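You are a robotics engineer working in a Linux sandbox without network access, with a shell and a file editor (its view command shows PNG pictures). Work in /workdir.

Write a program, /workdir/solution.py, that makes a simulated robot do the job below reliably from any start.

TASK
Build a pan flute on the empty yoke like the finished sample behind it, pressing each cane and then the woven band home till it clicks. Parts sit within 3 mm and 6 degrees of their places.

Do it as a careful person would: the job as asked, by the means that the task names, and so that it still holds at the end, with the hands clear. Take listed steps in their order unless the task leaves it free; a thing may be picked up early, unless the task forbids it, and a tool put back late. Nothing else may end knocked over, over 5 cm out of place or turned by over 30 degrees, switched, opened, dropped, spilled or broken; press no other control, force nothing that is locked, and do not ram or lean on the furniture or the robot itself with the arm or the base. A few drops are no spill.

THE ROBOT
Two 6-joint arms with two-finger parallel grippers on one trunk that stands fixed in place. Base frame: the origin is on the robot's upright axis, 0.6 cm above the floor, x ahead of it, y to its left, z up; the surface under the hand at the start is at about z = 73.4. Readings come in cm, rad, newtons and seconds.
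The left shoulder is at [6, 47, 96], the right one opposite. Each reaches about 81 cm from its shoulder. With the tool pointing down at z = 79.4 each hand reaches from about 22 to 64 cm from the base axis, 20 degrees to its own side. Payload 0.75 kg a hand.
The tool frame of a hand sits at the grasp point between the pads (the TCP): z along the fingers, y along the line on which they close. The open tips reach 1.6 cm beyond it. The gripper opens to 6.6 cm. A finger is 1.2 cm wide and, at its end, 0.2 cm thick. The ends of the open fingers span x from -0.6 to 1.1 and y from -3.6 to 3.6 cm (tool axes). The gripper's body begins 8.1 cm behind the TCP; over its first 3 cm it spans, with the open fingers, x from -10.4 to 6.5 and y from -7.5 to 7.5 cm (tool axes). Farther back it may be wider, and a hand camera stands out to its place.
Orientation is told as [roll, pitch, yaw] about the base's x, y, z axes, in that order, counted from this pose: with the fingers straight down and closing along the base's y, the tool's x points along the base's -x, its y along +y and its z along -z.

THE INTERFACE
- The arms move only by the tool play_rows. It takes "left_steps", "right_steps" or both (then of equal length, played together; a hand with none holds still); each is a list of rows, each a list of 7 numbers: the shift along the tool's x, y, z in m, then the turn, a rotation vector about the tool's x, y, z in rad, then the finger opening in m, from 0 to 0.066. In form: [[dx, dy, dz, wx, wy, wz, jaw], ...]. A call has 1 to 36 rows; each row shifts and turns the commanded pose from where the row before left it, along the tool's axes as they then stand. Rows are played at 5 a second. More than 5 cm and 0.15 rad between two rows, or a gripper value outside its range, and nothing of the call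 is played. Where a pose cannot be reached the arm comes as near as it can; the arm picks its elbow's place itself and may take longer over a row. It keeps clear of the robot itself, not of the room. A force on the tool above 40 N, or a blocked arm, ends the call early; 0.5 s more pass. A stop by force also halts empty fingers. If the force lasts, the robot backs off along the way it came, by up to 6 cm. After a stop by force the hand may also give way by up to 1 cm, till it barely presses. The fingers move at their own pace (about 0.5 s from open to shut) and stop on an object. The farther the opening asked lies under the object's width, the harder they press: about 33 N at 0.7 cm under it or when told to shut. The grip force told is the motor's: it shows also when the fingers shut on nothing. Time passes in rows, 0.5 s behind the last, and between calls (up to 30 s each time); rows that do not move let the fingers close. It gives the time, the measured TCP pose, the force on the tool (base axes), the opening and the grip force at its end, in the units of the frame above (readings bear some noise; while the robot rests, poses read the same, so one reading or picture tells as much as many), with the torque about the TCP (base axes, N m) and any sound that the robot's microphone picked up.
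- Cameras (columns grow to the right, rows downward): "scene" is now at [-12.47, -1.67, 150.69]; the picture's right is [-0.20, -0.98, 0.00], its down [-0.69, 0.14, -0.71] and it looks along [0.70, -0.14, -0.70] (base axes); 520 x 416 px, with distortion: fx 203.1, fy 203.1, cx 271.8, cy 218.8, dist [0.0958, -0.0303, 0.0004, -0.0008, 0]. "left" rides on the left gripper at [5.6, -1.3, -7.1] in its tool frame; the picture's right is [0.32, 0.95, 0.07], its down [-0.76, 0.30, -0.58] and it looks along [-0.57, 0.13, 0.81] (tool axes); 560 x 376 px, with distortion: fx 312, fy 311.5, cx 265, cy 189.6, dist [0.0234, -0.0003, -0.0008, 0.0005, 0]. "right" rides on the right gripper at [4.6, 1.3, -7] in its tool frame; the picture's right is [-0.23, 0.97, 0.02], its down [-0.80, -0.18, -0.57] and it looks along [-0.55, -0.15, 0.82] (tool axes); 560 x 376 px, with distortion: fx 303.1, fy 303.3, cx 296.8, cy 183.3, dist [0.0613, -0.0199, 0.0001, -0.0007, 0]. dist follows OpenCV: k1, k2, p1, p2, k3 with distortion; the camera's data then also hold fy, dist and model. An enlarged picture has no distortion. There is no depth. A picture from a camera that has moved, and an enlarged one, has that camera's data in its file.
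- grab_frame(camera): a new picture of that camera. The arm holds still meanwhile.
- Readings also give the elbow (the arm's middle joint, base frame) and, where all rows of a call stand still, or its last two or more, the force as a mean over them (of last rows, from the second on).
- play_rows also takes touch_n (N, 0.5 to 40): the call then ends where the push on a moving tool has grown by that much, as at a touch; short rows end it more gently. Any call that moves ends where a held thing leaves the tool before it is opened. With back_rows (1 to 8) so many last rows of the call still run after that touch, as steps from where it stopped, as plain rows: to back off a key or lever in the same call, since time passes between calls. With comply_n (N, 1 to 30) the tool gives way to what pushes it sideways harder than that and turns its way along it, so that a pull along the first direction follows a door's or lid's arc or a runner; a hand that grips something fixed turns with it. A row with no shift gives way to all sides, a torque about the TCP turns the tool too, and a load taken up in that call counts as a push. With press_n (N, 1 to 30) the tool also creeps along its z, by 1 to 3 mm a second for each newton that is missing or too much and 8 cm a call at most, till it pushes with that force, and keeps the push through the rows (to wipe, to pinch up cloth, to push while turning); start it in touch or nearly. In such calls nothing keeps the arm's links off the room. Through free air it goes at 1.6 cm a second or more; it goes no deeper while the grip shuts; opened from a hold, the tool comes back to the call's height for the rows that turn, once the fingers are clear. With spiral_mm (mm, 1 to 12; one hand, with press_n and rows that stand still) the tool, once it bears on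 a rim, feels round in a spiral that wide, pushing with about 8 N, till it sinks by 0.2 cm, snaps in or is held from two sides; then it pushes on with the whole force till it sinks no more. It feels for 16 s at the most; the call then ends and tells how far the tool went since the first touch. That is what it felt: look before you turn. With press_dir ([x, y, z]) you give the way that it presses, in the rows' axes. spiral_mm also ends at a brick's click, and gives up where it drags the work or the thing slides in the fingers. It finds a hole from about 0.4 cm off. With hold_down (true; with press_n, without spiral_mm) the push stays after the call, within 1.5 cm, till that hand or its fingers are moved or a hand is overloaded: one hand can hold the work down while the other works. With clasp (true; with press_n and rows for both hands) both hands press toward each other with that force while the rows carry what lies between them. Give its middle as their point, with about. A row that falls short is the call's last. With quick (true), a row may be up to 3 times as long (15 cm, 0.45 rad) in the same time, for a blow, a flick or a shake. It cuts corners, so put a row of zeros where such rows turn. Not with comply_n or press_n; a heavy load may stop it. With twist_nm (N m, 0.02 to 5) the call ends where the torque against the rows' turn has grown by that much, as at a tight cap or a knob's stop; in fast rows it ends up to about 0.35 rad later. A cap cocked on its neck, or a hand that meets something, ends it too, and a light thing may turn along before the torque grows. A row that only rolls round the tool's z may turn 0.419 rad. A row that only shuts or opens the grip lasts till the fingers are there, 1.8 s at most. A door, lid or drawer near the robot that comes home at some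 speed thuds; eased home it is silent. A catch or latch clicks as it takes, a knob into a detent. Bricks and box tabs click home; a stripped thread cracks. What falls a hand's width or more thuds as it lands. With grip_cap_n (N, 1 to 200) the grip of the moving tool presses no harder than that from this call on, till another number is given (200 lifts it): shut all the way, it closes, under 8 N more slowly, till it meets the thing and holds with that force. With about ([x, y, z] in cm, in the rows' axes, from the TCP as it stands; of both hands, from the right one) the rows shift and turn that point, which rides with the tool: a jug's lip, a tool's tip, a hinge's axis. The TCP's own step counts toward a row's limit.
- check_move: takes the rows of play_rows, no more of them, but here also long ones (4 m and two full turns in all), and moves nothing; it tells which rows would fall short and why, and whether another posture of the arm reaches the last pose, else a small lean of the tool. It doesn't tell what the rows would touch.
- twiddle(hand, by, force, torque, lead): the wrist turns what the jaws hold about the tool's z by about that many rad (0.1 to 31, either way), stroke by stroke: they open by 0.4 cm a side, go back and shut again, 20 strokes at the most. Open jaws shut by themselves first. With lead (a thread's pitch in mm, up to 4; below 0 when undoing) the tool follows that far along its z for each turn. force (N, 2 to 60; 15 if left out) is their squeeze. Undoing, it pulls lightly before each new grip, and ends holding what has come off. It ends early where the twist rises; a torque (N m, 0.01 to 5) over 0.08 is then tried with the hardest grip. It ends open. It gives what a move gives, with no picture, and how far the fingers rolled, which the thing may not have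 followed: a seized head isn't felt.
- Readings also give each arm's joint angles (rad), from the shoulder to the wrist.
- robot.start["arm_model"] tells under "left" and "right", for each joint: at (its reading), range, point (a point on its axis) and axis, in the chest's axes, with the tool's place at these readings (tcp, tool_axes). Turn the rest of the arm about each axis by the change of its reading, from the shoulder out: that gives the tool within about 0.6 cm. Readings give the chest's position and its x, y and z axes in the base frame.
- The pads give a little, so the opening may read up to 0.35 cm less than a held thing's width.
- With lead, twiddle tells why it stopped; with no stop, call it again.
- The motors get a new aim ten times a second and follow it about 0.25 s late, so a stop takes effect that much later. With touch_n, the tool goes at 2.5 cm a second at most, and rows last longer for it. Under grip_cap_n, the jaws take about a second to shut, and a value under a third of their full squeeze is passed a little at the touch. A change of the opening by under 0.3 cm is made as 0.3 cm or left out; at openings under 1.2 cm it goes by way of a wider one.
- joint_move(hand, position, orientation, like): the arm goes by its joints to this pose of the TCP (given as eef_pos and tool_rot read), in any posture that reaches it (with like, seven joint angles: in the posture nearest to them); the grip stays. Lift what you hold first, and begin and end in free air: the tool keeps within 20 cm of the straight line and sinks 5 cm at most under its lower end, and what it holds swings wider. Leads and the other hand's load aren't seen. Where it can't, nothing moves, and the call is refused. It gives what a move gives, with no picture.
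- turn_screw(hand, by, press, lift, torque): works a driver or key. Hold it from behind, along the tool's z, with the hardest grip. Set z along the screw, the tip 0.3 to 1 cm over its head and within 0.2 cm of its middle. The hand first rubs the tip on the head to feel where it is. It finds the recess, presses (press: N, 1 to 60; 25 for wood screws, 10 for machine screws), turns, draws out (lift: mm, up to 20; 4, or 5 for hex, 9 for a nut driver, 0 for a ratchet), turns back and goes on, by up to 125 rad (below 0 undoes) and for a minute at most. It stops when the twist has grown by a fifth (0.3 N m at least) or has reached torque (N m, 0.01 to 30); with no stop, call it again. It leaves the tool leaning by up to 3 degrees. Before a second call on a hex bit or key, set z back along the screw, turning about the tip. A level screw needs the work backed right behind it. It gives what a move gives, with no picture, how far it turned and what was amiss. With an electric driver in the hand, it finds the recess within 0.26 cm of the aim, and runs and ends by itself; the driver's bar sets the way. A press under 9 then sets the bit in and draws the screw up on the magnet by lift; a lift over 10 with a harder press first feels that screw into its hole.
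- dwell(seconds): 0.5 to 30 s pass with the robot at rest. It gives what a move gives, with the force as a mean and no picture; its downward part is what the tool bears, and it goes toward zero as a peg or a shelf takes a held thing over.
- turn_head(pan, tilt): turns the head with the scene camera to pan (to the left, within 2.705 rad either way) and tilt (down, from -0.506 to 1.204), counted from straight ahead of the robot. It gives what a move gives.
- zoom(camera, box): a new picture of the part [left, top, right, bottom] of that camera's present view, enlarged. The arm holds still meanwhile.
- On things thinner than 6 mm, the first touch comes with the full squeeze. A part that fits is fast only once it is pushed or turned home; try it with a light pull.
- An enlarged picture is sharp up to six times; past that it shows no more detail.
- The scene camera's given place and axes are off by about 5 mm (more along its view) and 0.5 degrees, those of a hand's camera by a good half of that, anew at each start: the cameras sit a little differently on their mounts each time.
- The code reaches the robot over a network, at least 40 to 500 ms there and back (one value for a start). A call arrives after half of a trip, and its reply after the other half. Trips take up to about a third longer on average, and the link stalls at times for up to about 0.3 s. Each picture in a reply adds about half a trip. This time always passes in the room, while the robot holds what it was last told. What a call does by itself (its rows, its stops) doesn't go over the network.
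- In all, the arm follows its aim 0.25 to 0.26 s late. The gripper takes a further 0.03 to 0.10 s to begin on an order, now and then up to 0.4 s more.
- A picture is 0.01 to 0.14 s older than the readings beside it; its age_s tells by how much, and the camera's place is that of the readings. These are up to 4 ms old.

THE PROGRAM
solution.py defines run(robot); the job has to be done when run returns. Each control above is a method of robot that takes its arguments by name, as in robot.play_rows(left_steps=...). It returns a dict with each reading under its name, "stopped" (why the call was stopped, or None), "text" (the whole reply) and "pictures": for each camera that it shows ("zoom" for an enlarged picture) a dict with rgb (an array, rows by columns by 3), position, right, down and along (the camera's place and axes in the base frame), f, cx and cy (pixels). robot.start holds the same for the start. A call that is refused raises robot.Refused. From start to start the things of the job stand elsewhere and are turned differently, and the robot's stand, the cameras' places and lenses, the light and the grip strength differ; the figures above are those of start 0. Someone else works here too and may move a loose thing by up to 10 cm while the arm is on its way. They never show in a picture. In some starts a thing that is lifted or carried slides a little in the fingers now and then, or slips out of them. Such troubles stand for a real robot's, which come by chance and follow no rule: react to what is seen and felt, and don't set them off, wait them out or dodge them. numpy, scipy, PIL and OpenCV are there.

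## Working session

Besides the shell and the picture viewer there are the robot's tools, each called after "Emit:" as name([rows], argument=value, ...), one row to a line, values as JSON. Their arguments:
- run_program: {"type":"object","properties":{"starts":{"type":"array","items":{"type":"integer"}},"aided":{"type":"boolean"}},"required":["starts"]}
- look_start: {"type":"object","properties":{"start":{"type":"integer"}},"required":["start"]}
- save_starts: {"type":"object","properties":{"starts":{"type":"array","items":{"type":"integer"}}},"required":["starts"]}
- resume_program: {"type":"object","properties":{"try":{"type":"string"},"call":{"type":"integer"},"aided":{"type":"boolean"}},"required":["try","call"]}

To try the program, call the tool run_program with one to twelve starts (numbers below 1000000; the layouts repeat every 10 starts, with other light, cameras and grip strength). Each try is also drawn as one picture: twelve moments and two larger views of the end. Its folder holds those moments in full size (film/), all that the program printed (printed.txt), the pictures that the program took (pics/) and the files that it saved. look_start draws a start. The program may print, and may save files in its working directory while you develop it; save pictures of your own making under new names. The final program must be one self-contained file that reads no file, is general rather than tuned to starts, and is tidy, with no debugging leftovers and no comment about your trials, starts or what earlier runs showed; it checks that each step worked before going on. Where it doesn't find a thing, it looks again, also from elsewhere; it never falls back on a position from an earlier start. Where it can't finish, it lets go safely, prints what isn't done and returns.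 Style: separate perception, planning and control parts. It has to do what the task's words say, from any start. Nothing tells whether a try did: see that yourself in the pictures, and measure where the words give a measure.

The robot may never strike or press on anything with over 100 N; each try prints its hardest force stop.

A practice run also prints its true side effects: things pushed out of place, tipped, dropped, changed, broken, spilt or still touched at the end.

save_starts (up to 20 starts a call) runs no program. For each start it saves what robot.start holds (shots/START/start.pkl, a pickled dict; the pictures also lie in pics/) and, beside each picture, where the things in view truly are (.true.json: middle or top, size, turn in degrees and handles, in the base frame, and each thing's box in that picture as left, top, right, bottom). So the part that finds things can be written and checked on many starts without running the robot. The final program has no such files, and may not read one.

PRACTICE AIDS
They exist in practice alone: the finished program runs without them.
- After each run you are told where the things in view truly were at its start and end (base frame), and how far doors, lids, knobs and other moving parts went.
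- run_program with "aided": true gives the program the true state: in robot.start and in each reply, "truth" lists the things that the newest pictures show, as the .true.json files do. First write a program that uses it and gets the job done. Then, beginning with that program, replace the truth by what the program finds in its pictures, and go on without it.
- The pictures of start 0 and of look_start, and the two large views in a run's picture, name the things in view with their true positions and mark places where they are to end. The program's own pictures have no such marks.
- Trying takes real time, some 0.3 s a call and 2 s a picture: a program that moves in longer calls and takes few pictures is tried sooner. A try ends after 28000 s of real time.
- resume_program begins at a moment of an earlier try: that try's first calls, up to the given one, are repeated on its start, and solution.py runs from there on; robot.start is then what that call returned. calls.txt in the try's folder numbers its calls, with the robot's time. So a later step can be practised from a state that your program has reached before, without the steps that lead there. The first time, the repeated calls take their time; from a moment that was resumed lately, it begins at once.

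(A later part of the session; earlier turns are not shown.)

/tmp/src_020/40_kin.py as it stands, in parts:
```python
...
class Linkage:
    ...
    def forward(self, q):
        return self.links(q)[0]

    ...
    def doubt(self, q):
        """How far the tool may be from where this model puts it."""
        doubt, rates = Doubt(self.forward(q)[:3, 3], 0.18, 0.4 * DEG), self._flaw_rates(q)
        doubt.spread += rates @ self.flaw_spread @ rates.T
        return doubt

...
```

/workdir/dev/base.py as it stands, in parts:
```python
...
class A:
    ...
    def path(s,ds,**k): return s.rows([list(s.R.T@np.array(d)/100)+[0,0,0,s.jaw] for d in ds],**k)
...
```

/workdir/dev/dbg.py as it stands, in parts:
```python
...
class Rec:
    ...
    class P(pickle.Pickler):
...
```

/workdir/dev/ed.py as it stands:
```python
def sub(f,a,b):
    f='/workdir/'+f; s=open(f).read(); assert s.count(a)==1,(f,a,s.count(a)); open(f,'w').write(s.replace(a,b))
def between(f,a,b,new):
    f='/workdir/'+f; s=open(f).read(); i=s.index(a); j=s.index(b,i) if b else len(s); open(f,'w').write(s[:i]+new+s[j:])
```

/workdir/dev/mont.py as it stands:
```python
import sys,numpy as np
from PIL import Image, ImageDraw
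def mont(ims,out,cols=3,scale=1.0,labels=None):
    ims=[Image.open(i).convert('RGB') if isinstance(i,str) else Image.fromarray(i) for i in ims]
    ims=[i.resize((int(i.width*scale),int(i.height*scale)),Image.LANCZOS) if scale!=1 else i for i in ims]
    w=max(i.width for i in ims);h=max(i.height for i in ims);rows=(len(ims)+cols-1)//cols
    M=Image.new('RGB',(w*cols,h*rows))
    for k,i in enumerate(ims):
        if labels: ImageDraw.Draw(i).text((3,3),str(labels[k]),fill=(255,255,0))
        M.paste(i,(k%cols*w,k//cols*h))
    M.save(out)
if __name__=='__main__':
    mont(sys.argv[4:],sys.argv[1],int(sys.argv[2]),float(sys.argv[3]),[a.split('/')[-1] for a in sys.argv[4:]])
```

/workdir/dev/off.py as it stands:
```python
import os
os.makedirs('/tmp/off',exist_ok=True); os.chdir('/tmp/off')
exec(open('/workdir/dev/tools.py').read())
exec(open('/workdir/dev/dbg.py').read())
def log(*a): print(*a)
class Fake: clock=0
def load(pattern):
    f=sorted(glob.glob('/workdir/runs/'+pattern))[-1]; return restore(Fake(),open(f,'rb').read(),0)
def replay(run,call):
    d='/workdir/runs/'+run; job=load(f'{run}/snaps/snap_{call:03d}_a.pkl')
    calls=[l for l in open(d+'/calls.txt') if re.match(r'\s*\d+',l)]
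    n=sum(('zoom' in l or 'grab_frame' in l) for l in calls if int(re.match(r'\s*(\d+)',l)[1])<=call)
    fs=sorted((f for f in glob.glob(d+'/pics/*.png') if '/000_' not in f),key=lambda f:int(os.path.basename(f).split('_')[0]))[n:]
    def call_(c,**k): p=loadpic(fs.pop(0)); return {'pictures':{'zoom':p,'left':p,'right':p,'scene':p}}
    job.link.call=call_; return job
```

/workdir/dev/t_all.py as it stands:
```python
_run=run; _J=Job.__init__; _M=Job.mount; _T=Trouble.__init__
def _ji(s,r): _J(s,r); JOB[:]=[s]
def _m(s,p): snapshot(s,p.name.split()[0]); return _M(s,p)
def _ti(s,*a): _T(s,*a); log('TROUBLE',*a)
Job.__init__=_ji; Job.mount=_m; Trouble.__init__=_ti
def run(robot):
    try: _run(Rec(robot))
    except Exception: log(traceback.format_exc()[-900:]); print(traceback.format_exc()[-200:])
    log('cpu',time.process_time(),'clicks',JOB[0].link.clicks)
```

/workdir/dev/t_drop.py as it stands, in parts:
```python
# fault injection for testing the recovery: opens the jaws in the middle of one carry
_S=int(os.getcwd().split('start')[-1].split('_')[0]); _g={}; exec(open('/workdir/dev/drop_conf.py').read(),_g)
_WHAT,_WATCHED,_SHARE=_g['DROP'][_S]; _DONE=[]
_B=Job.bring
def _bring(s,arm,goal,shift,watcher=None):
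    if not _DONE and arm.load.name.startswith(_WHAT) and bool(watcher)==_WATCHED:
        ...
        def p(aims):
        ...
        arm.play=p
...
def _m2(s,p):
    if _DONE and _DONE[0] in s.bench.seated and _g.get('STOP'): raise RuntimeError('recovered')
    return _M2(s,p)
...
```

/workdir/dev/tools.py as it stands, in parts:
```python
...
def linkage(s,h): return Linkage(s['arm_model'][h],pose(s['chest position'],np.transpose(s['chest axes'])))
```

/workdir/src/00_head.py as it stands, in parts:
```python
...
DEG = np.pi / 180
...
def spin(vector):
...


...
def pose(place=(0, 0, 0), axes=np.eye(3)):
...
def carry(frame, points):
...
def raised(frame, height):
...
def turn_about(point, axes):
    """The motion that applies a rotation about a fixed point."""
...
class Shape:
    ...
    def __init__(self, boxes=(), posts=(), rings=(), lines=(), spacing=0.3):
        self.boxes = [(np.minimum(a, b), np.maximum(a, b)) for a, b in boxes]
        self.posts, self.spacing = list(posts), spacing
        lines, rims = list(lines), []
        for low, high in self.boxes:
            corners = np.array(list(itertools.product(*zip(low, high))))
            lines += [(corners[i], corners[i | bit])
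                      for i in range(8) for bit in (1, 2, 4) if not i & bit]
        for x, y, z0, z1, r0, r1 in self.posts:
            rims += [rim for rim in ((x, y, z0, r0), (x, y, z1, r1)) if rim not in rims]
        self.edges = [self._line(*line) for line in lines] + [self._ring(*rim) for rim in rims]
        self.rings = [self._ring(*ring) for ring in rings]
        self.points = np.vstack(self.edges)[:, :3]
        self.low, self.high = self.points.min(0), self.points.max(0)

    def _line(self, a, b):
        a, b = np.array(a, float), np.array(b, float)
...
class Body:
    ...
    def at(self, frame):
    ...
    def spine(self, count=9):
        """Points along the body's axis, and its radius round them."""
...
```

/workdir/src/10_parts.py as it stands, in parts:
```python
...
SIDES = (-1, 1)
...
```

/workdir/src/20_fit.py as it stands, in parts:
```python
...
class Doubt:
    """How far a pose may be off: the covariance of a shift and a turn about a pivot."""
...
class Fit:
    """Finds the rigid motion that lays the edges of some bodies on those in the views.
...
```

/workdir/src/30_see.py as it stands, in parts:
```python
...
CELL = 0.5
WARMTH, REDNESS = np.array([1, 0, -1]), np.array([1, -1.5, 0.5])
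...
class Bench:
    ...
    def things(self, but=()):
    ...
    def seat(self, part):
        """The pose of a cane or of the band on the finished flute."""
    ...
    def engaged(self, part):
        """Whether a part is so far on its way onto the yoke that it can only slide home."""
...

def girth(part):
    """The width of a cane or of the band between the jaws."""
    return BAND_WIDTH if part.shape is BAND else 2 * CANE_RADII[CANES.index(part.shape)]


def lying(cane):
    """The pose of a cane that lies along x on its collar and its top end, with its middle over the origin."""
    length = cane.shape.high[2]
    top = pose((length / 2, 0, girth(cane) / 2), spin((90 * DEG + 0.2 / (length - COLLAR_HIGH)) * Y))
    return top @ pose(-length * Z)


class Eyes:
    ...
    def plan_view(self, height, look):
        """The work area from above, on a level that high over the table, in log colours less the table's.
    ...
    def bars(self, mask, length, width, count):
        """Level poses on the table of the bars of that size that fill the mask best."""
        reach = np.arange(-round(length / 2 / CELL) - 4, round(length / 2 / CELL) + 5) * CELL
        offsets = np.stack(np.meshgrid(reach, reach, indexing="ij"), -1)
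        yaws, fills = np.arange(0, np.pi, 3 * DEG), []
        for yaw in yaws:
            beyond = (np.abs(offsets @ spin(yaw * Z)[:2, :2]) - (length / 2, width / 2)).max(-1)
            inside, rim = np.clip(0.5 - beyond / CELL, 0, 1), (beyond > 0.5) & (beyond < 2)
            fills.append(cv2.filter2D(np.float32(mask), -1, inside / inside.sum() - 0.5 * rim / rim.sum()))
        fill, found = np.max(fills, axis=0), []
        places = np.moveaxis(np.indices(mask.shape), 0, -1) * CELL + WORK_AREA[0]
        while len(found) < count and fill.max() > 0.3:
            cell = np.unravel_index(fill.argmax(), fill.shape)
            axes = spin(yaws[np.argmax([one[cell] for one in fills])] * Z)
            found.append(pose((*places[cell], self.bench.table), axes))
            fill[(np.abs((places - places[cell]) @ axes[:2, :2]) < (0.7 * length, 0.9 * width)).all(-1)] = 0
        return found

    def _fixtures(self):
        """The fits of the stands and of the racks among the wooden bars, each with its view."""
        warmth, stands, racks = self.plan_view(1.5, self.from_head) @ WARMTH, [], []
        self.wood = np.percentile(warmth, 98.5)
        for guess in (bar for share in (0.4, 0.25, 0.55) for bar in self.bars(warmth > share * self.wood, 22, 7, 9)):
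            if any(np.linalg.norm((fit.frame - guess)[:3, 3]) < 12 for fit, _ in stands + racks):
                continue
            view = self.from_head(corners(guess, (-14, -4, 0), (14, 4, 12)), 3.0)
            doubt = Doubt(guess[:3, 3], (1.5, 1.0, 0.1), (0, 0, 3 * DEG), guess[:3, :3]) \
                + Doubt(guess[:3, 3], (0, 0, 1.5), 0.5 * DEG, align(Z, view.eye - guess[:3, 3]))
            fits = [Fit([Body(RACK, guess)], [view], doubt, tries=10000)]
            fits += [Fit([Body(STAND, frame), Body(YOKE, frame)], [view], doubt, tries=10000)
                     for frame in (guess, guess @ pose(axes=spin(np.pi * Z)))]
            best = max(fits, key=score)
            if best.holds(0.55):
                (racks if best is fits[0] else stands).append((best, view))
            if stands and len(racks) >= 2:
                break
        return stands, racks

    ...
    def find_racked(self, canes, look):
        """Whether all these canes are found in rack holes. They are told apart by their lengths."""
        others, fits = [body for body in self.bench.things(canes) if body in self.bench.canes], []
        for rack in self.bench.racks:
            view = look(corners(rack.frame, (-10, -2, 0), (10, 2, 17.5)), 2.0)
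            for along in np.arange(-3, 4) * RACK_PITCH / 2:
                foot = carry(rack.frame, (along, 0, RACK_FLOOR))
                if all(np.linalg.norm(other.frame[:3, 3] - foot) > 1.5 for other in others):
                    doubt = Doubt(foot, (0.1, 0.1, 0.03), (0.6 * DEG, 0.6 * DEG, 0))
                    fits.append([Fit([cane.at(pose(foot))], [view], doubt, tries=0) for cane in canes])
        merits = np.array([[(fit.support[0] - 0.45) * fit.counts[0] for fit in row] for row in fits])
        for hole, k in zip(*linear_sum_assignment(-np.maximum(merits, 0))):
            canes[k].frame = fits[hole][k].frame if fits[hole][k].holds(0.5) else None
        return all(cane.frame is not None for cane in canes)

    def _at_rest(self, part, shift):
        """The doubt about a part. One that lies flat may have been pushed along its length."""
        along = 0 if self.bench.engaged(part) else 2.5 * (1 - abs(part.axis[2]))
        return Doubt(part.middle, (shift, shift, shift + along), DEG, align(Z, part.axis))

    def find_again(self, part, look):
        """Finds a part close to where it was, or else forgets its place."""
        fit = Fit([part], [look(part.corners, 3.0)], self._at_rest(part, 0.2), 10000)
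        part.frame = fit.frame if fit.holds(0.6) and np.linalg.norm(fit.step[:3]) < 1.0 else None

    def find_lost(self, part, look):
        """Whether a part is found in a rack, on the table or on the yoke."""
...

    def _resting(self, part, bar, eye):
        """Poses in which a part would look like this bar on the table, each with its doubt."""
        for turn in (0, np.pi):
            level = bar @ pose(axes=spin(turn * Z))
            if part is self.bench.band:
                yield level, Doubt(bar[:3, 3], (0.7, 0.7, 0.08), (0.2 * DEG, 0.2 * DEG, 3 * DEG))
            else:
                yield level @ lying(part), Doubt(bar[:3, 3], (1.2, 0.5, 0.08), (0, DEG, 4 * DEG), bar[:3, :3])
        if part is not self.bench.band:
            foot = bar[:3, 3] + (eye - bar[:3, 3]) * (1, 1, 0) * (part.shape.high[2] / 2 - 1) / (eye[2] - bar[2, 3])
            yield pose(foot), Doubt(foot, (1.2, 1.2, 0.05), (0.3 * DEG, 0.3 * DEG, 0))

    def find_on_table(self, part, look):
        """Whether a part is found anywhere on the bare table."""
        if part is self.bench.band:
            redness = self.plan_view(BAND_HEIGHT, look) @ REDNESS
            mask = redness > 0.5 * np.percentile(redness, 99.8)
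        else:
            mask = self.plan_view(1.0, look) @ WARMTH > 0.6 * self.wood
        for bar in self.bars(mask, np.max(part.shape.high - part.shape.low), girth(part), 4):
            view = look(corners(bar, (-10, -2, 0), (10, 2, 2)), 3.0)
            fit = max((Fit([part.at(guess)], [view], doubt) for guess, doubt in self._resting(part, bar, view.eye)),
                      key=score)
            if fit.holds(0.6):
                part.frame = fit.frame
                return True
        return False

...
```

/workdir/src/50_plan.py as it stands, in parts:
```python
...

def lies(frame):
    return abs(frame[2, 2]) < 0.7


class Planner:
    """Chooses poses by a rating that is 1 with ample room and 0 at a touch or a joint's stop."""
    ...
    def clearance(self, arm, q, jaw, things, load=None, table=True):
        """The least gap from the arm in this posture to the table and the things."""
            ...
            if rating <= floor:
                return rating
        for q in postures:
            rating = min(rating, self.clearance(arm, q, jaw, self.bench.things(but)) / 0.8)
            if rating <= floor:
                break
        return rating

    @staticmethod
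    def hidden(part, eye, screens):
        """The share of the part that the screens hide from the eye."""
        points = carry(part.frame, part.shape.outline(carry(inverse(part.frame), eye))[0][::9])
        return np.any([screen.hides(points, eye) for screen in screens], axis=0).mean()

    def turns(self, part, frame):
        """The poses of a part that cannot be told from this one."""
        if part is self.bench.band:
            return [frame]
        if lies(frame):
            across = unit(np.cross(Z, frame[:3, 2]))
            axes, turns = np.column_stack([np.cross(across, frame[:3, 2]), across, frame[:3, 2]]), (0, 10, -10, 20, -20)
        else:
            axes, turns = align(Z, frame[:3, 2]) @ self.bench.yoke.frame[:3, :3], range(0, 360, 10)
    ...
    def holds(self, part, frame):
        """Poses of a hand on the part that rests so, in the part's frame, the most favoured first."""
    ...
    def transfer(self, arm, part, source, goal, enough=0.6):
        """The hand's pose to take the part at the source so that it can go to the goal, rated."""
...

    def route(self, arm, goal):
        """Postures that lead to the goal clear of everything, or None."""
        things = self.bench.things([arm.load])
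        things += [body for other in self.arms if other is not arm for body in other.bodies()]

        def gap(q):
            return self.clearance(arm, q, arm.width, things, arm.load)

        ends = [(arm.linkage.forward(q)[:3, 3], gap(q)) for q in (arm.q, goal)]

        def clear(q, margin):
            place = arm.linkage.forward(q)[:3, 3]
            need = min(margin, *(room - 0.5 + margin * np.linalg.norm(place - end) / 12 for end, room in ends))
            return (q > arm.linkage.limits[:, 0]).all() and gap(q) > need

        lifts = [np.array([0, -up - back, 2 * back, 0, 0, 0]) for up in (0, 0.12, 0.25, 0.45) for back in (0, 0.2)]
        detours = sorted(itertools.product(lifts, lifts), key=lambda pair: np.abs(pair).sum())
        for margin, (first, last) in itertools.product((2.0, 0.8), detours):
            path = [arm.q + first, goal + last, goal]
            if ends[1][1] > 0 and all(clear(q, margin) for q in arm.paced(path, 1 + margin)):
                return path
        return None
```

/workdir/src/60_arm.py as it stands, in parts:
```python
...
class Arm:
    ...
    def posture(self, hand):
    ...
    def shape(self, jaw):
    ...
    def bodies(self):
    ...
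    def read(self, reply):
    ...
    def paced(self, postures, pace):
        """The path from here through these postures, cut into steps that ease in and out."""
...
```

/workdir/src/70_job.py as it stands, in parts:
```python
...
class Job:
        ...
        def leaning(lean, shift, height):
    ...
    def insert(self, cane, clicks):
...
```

View /tmp/o.png

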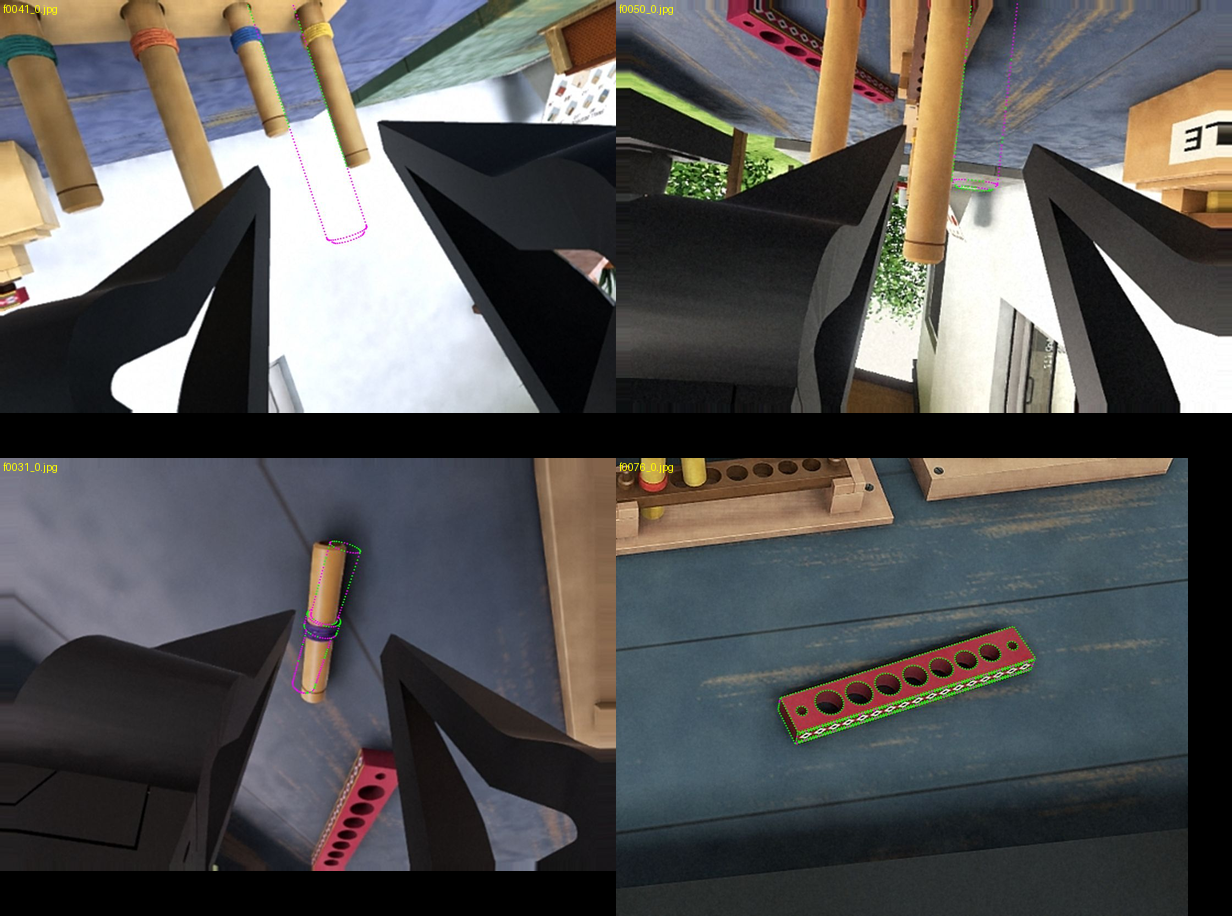

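```bash
cd /workdir && cat > /tmp/d.py <<'EOF'
exec(open('/workdir/dev/off.py').read())
job=load('026_start2/snaps/snap_126_orange.pkl'); b=job.bench; arm=job.builder; p=b.canes[1]; P=job.planner
r,hand=P.transfer(arm,p,p.frame,b.seat(p))
qs=[arm.posture(h) for h in (hand@pose(-5*Z),hand,raised(hand,4.5))]
print([P.clearance(arm,q,arm.width,job.helper.bodies(),None,table=False) for q in qs],arm.width,[P.clearance(arm,qs[0],w,b.things()) for w in (0.8,3.8,5.5,6.6)], P.route(arm,qs[0]))
print([round(P.clearance(arm,q,arm.width,b.things()),1) for q in arm.paced([qs[0]],2)])
EOF
python3 /tmp/d.py;  grep -E "sight|TROUBLE" runs/026_start1/dbg.txt | sed -n 5,14p | grep sight | sed -e 's/  */ /g' | cut -c1-125;  awk '/DROP/{f=1} f' runs/026_start4/dbg.txt | grep -E "sight|WATCH|> p[ui]|grip|TROUBLE|transfer" | sed -n 4,24p | sed -e 's/  */ /g' | cut -c1-120
```

```text
   transfer right orange cane 0.37 at [-0.   0.  10.5] lean 60 az -8 q [ 0.86  0.82  1.37 -1.41  0.83  1.91]
[4.0, 4.0, 4.0] 4.7 [np.float64(-0.5453359772209305), np.float64(0.8210738050952767), np.float64(1.6211610965064138), np.float64(2.143436827915425)] None
[4.0, 4.0, 4.0, 4.0, 4.0, 4.0, 4.0, 4.0, 4.0, 4.0, 4.0, 4.0, 4.0, 4.0, 4.0, 4.0, 4.0, 4.0, 4.0, 4.0, 4.0, 4.0, 4.0, 4.0, 4.0, 4.0, 4.0, 4.0, 4.0, np.float64(3.9), np.float64(3.1), np.float64(2.7), np.float64(1.2), np.float64(0.1), np.float64(-0.9), np.float64(-1.0), np.float64(-0.2), np.float64(0.9), np.float64(1.2)]
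[202] fit 53 sight red cane 1 sup [0.32] [166] step [ 0.84 0.03 -0.06] [ 0.06 -0.16 -0.8 ]
[220] fit 63 sight red cane 1 sup [0.35] [164] step [ 0.88 0.21 -0.14] [ 0.19 -0.51 -0.79]
[238] fit 73 sight red cane 1 sup [0.35] [167] step [ 0.73 -0.18 -0.02] [ 0.05 -0.11 -0.41]
[256] fit 83 sight red cane 1 sup [0.35] [171] step [ 0.38 -0.2 -0.09] [ 0.06 -0.13 -0.28]
[274] fit 93 sight red cane 1 sup [0.34] [167] step [ 0.57 0.06 -0.17] [ 0.18 -0.03 -1.79]
[202] transfer right orange cane 0.20 at [-0. 0. 10.5] lean 60 az 71 q [ 0.67 1.01 0.95 1.13 0.56 -1.41]
[202] transfer right orange cane 0.74 at [ 0. 0. 10.5] lean 60 az 111 q [ 0.61 0.82 1.34 1.17 1.13 -1.99]
[202] transfer left orange cane 0.39 at [-0. 0. 10.5] lean 50 az -89 q [ 0.52 0.98 0.91 0.9 0.98 -1.55]
[202] transfer right orange cane 0.20 at [-0. 0. 10.5] lean 60 az 71 q [ 0.67 1.01 0.95 1.13 0.56 -1.41]
[202] transfer right orange cane 0.75 at [ 0. 0. 10.5] lean 60 az 91 q [ 0.79 0.82 1.35 1.39 0.7 -1.87]
[202] transfer left orange cane 0.39 at [-0. 0. 10.5] lean 50 az -89 q [ 0.52 0.98 0.91 0.9 0.98 -1.55]
[202] transfer right orange cane 0.20 at [-0. 0. 10.5] lean 60 az 71 q [ 0.67 1.01 0.95 1.13 0.56 -1.41]
[202] transfer right orange cane 0.68 at [ 0. -0. 10.5] lean 60 az 41 q [ 1.16 0.95 1.08 -1.32 0.43 1.49]
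[202] transfer left orange cane 0.39 at [-0. 0. 10.5] lean 50 az -89 q [ 0.52 0.98 0.91 0.9 0.98 -1.55]
[202] transfer right orange cane 0.20 at [-0. 0. 10.5] lean 60 az 71 q [ 0.67 1.01 0.95 1.13 0.56 -1.41]
[202] transfer right orange cane 0.74 at [ 0. 0. 10.5] lean 60 az 121 q [ 0.66 0.79 1.4 1.13 1.21 -2.07]
[202] transfer left orange cane 0.39 at [-0. 0. 10.5] lean 50 az -89 q [ 0.52 0.98 0.91 0.9 0.98 -1.55]
[202] transfer right orange cane 0.20 at [-0. 0. 10.5] lean 60 az 71 q [ 0.67 1.01 0.95 1.13 0.56 -1.41]
[202] transfer right orange cane 0.75 at [-0. -0. 10.5] lean 60 az 111 q [ 0.79 0.86 1.26 1.22 1. -1.89]
[202] transfer left orange cane 0.39 at [-0. 0. 10.5] lean 50 az -89 q [ 0.52 0.98 0.91 0.9 0.98 -1.55]
[202] transfer right orange cane 0.20 at [-0. 0. 10.5] lean 60 az 71 q [ 0.67 1.01 0.95 1.13 0.56 -1.41]
[202] transfer right orange cane 0.68 at [ 0. -0. 10.5] lean 60 az 41 q [ 1.24 0.89 1.21 -1.46 0.49 1.7 ]
[202] transfer left orange cane 0.39 at [-0. 0. 10.5] lean 50 az -89 q [ 0.52 0.98 0.91 0.9 0.98 -1.55]
[202] transfer right orange cane 0.20 at [-0. 0. 10.5] lean 60 az 71 q [ 0.67 1.01 0.95 1.13 0.56 -1.41]
[202] transfer right orange cane 0.73 at [-0. 0. 10.5] lean 60 az 141 q [ 0.4 0.74 1.52 0.82 1.6 -2.37]
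[202] transfer left orange cane 0.39 at [-0. 0. 10.5] lean 50 az -89 q [ 0.52 0.98 0.91 0.9 0.98 -1.55]
```

```bash
cd /workdir && python3 - <<'EOF'
import glob,re,os,sys
sys.path.insert(0,'dev')
from mont import mont
def pic(run,call):
    d='runs/'+run
    calls=[l for l in open(d+'/calls.txt') if re.match(r'\s*\d+',l)]
    n=sum(('zoom' in l or 'grab_frame' in l) for l in calls if int(re.match(r'\s*(\d+)',l)[1])<call)
    return sorted((f for f in glob.glob(d+'/pics/*.png') if '/000_' not in f),key=lambda f:int(os.path.basename(f).split('_')[0]))[n]
from PIL import Image
import numpy as np
ims=[np.array(Image.open(f).convert('RGB').resize((520,380))) for f in ('runs/026_start1/f0053_0.jpg',pic('026_start1',60),pic('026_start1',61))]
mont(ims,'/tmp/o.png',3,0.9)
EOF
awk '/DROP/{f=1} f' runs/026_start4/dbg.txt | grep -E "sight|WATCH|> p[ui]|TROUBLE|> mount|DROP" | head -14 | sed -e 's/  */ /g' | cut -c1-100
```

```text
[158] DROP orange cane [48.67 -1.63 87.33]
[160] TROUBLE the orange cane slipped out
[174] > mount orange cane t=679
[202] > pick left orange cane t=709
[204] fit 50 sight orange cane 1 sup [0.48] [157] step [ 1. 0.2 -0.76] [ 0.43 -0.05 -0. ]
[204] TROUBLE the orange cane is not where it was
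[219] > mount orange cane t=748
[247] > pick right orange cane t=779
[249] fit 65 sight orange cane 1 sup [0.67] [202] step [-0.2 -0.7 0.13] [-0.71 -0.65 0.01]
[260] WATCH mm [16.42 1.52 66.1 ] tilt [-0.94 0.13] yaw 89.5 pinch [-0.2 0.2 10.8] f 71
[265] WATCH mm [-0.52 1.85 50.61] tilt [ 3.9 -8.21] yaw 89.6 pinch [ 0. 0.2 10.7] f 74
[270] WATCH mm [-0.54 -0.12 24.29] tilt [ 1.54 -0.32] yaw 90.2 pinch [ 0. 0.4 10.7] f 77
```

View /tmp/o.png

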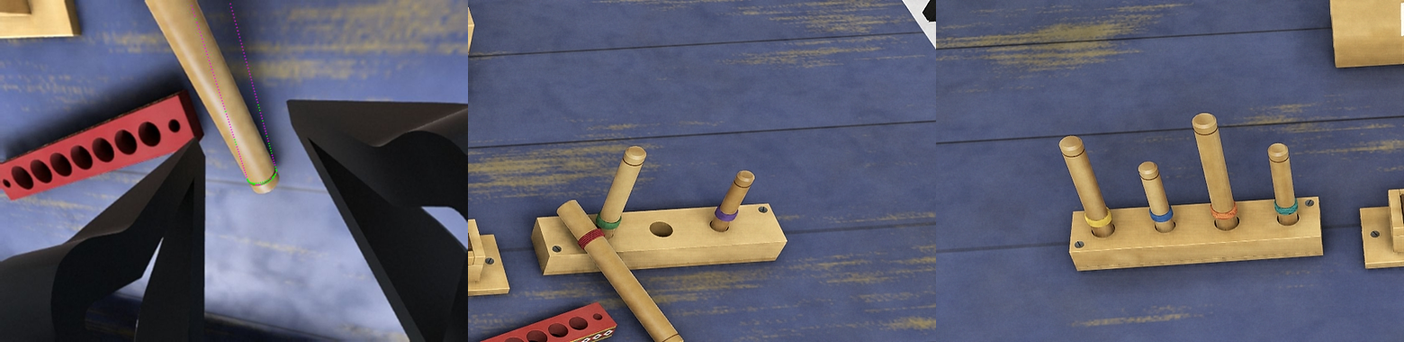

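```bash
cd /workdir && python3 dev/stats.py 026 2>&1 | head -12; python3 - <<'EOF'
import sys; sys.path.insert(0,'dev')
from ed import *
sub('src/50_plan.py','''def lies(frame):
    return abs(frame[2, 2]) < 0.7


''','')
sub('src/30_see.py','''def lying(cane):''','''def lies(frame):
    return abs(frame[2, 2]) < 0.7


def lying(cane):''')
between('src/30_see.py','    def _at_rest','    def find_again','''    def _at_rest(self, part, shift):
        """The doubt about a part. A lying cane may have rolled, and a loose band may have been pushed along."""
        if lies(part.frame):
            return Doubt(min(part.spine()[0], key=lambda point: point[2]), (0.8, 0.8, shift), 8 * DEG)
        along = 2.5 * (part is self.bench.band and not self.bench.engaged(part))
        return Doubt(part.middle, (shift + along, shift, shift), DEG, part.frame[:3, :3])

''')
between('src/30_see.py','    def _resting','    def find_on_table','''    def _resting(self, part, bar, eye):
        """Poses in which a part that lies flat or stands would look like this bar, each with its doubt."""
        place = bar[:3, 3]
        for level in both_ways(bar):
            if part is self.bench.band:
                yield level, Doubt(place, (0.7, 0.7, 0.08), (0.2 * DEG, 0.2 * DEG, 3 * DEG))
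            else:
                yield level @ lying(part), Doubt(place, (1.2, 0.5, 0.08), (0, DEG, 4 * DEG), bar[:3, :3])
        if part is not self.bench.band:
            foot = place + (eye - place) * (1, 1, 0) * (part.shape.high[2] / 2 - 1) / (eye - place)[2]
            yield pose(foot), Doubt(foot, (1.2, 1.2, 0.05), (0.3 * DEG, 0.3 * DEG, 0))

    def _leaning(self, part, bar, eye):
        """Likewise for a part with one end on the table and the other on something."""
        for level, side in itertools.product(both_ways(bar), SIDES):
            end = carry(level, side * np.max(part.shape.high - part.shape.low) / 2 * X)
            rest = level if part is self.bench.band else level @ lying(part)
            yield (turn_about(end, spin(side * 12 * DEG * level[:3, 1])) @ rest,
                   Doubt(end, (2.5, 1.0, 0.1), (0.2 * DEG, 6 * DEG, 8 * DEG), bar[:3, :3]))

''')
sub('src/30_see.py','def _leaning(self, part, bar, eye)','def _leaning(self, part, bar)')
sub('src/30_see.py','''            fit = max((Fit([part.at(guess)], [view], doubt) for guess, doubt in self._resting(part, bar, view.eye)),
                      key=score)
            if fit.holds(0.6):
''','''            level, leaning = (max((Fit([part.at(guess)], [view], doubt, 8000) for guess, doubt in guesses), key=score)
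                              for guesses in (self._resting(part, bar, view.eye), self._leaning(part, bar)))
            fit = leaning if leaning.score > level.score + 0.06 else level
            if fit.holds(0.6):
''')
sub('src/30_see.py','''for frame in (guess, guess @ pose(axes=spin(np.pi * Z)))]''','''for frame in both_ways(guess)]''')
sub('src/30_see.py','''def girth(part):''','''def both_ways(frame):
    return frame, frame @ pose(axes=spin(np.pi * Z))


def girth(part):''')
sub('src/50_plan.py','''        detours = sorted(itertools.product(lifts, lifts), key=lambda pair: np.abs(pair).sum())
''','''        detours = sorted(itertools.product(lifts + self.retreats(arm, arm.q), lifts + self.retreats(arm, goal)),
                         key=lambda pair: np.abs(pair).sum())
''')
sub('src/50_plan.py','''    def route(self''','''    @staticmethod
    def retreats(arm, q):
        """Changes of this posture that draw the hand back along its fingers."""
        postures = [arm.linkage.posture(arm.linkage.forward(q) @ pose(-back * Z)) for back in (5, 10)]
        return [posture - q for posture in postures if posture is not None]

    def route(self''')
EOF
python3 /tmp/d.py | sed -n 2p | cut -c150-300
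cat > /tmp/e.py <<'EOF'
exec(open('/workdir/dev/off.py').read())
def log(*a): pass
job=replay('026_start1',59) if os.path.exists('/workdir/runs/026_start1/snaps/snap_059_a.pkl') else None
EOF
sed -i "s#snap_{call:03d}_a.pkl#snap_{call:03d}_*.pkl#" dev/off.py
cat > /tmp/e.py <<'EOF'
exec(open('/workdir/dev/off.py').read())
def log(*a): pass
job=replay('026_start1',59); b=job.bench; p=b.canes[0]
_F2=Fit.__init__
def _i2(s,*a,**k):
    _F2(s,*a,**k)
    if s.score>0.45: print(round(s.score,2),s.counts,p.at(s.frame).middle,s.frame[:3,2])
Fit.__init__=_i2
print(job.eyes.find_lost(p,job.eyes.from_head))
EOF
python3 /tmp/e.py
```

```text
('find_again', 'band', 1) 18 [0.85 0.86 0.87 0.88 0.89] mincount 882.0 ['026_start6#24', '026_start3#139']
('find_again', 'cane', 1) 106 [0.22 0.72 0.84 0.85 0.89] mincount 127.0 ['026_start1#42', '026_start4#51']
('find_hand', '', 1) 140 [0.6  0.65 0.72 0.76 0.86] mincount 9.0 ['026_start4#63', '026_start6#27']
('find_on_yoke', 'cane', 1) 18 [0.   0.   0.13 0.24 0.39] mincount 0.0 ['026_start1#30', '026_start1#32']
('mount_camera', '', 1) 16 [0.84 0.88 0.92 0.96 0.99] mincount 150.0 ['026_start5#1', '026_start3#2']
('sight', 'band', 1) 1 [0.97 0.97 0.97 0.97 0.97] mincount 759.0 ['026_start0#134']
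('sight', 'cane', 1) 44 [0.32 0.35 0.7  0.77 0.84] mincount 157.0 ['026_start1#53', '026_start1#93']
('watch', 'band', 2) 7 [0.68 0.7  0.75 0.75 0.76] mincount 1070.0 ['026_start0#151', '026_start0#148']
('watch', 'cane', 1) 30 [0.81 0.82 0.84 0.87 0.9 ] mincount 150.0 ['026_start5#29', '026_start5#27']
('watch', 'cane', 2) 110 [0.4  0.78 0.81 0.83 0.87] mincount 286.0 ['026_start8#16', '026_start3#51']
[array([ 0.  , -0.19,  1.85,  0.  ,  1.48, -0.01]), array([ 1.11,  0.52,  1.66, -1.29,  1.03,  1.95]), array([ 0.94,  0.71,  1.5 , -1.39,  0.88,  1.94]
False
```

```bash
cd /workdir && sed -i 's/fits\[hole\]\[k\].holds(0.5)/fits[hole][k].holds(0.6)/' src/30_see.py && cat > /tmp/e.py <<'EOF'
exec(open('/workdir/dev/off.py').read())
def log(*a): pass
ims=[]
for run,call,k in (('026_start1',59,0),('026_start4',174,1)):
    job=replay(run,call); b=job.bench; p=b.canes[k]; E=job.eyes
    E.find_racked([p],E.from_head)
    w=E.plan_view(1.0,E.from_head)@WARMTH; m=w>0.6*E.wood
    bars=E.bars(m,p.shape.high[2],girth(p),4); print([(x[:2,3],x[:2,0]) for x in bars],E.wood)
    ims.append(np.hstack([np.clip(w/E.wood*200+30,0,255),m*255])[::-1,::-1])
cv2.imwrite('/tmp/o.png',cv2.resize(np.vstack(ims),None,fx=2,fy=2))
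EOF
python3 /tmp/e.py
```

```text
[(array([22., 59.]), array([-0.,  1.])), (array([70. , 54.5]), array([0.95, 0.31])), (array([ 76.5, -18.5]), array([-0.05,  1.  ])), (array([35.5, 52. ]), array([1.  , 0.05]))] 1.1210817205905907
[(array([39.5, 61. ]), array([1.  , 0.05])), (array([28., 61.]), array([1.  , 0.05])), (array([75. , 61.5]), array([1.  , 0.05])), (array([21.5, 64.5]), array([0.05, 1.  ]))] 1.112804753780364[ WARN:0@1.353] global loadsave.cpp:1063 imwrite_ Unsupported depth image for selected encoder is fallbacked to CV_8U.
```

View /tmp/o.png

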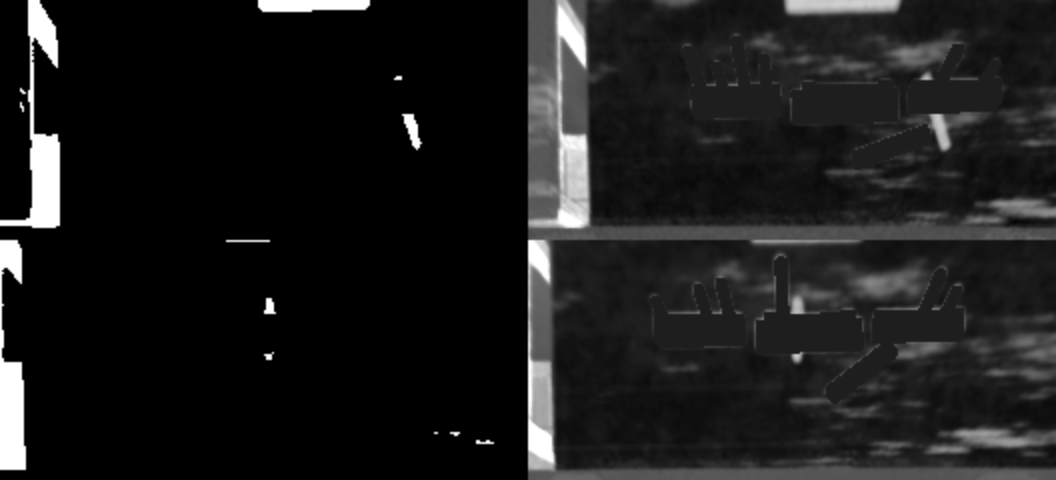

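```bash
cd /workdir && python3 - <<'EOF'
import sys; sys.path.insert(0,'dev')
from ed import *
sub('src/30_see.py','''        for bar in self.bars(mask, np.max(part.shape.high - part.shape.low), girth(part), 4):
''','''        blobs = cv2.connectedComponents(np.uint8(mask))[1]
        mask &= np.bincount(blobs.ravel())[blobs] * CELL ** 2 < 4 * part.shape.length * girth(part)
        for bar in self.bars(mask, part.shape.length, girth(part), 5):
''')
sub('src/30_see.py','side * np.max(part.shape.high - part.shape.low) / 2 * X','side * part.shape.length / 2 * X')
sub('src/30_see.py','fill.max() > 0.3','fill.max() > 0.2')
sub('src/00_head.py','''self.points.min(0), self.points.max(0)
''','''self.points.min(0), self.points.max(0)
        self.length = (self.high - self.low).max()
''')
EOF
python3 /tmp/e.py 2>/dev/null
cat > dev/drop_conf.py <<'EOF'
DROP={1:('red',True,0.5),2:('orange',True,1.0),4:('red',True,0.6),10:('red',True,0.5),11:('orange',False,0.6),12:('red',True,0.3),13:('orange',False,0.3),15:('blue',True,0.7),17:('band',True,0.5),18:('orange',True,0.6),20:('band',True,0.95),21:('band',True,0.2)}
STOP=True
EOF
sed -i "s/raise RuntimeError('recovered')/print('recovered'); raise SystemExit/" dev/t_drop.py; sed -i 's/    except Exception: log/    except SystemExit: pass\n    except Exception: log/' dev/t_all.py
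cat src/*.py dev/dbg.py dev/t_all.py dev/t_drop.py > solution.py
```

```text
[(array([22., 59.]), array([-0.,  1.])), (array([70. , 54.5]), array([0.95, 0.31])), (array([ 76.5, -18.5]), array([-0.05,  1.  ])), (array([35.5, 52. ]), array([1.  , 0.05]))] 1.1210817205905907
[(array([39.5, 61. ]), array([1.  , 0.05])), (array([28., 61.]), array([1.  , 0.05])), (array([75. , 61.5]), array([1.  , 0.05])), (array([21.5, 64.5]), array([0.05, 1.  ]))] 1.112804753780364
```

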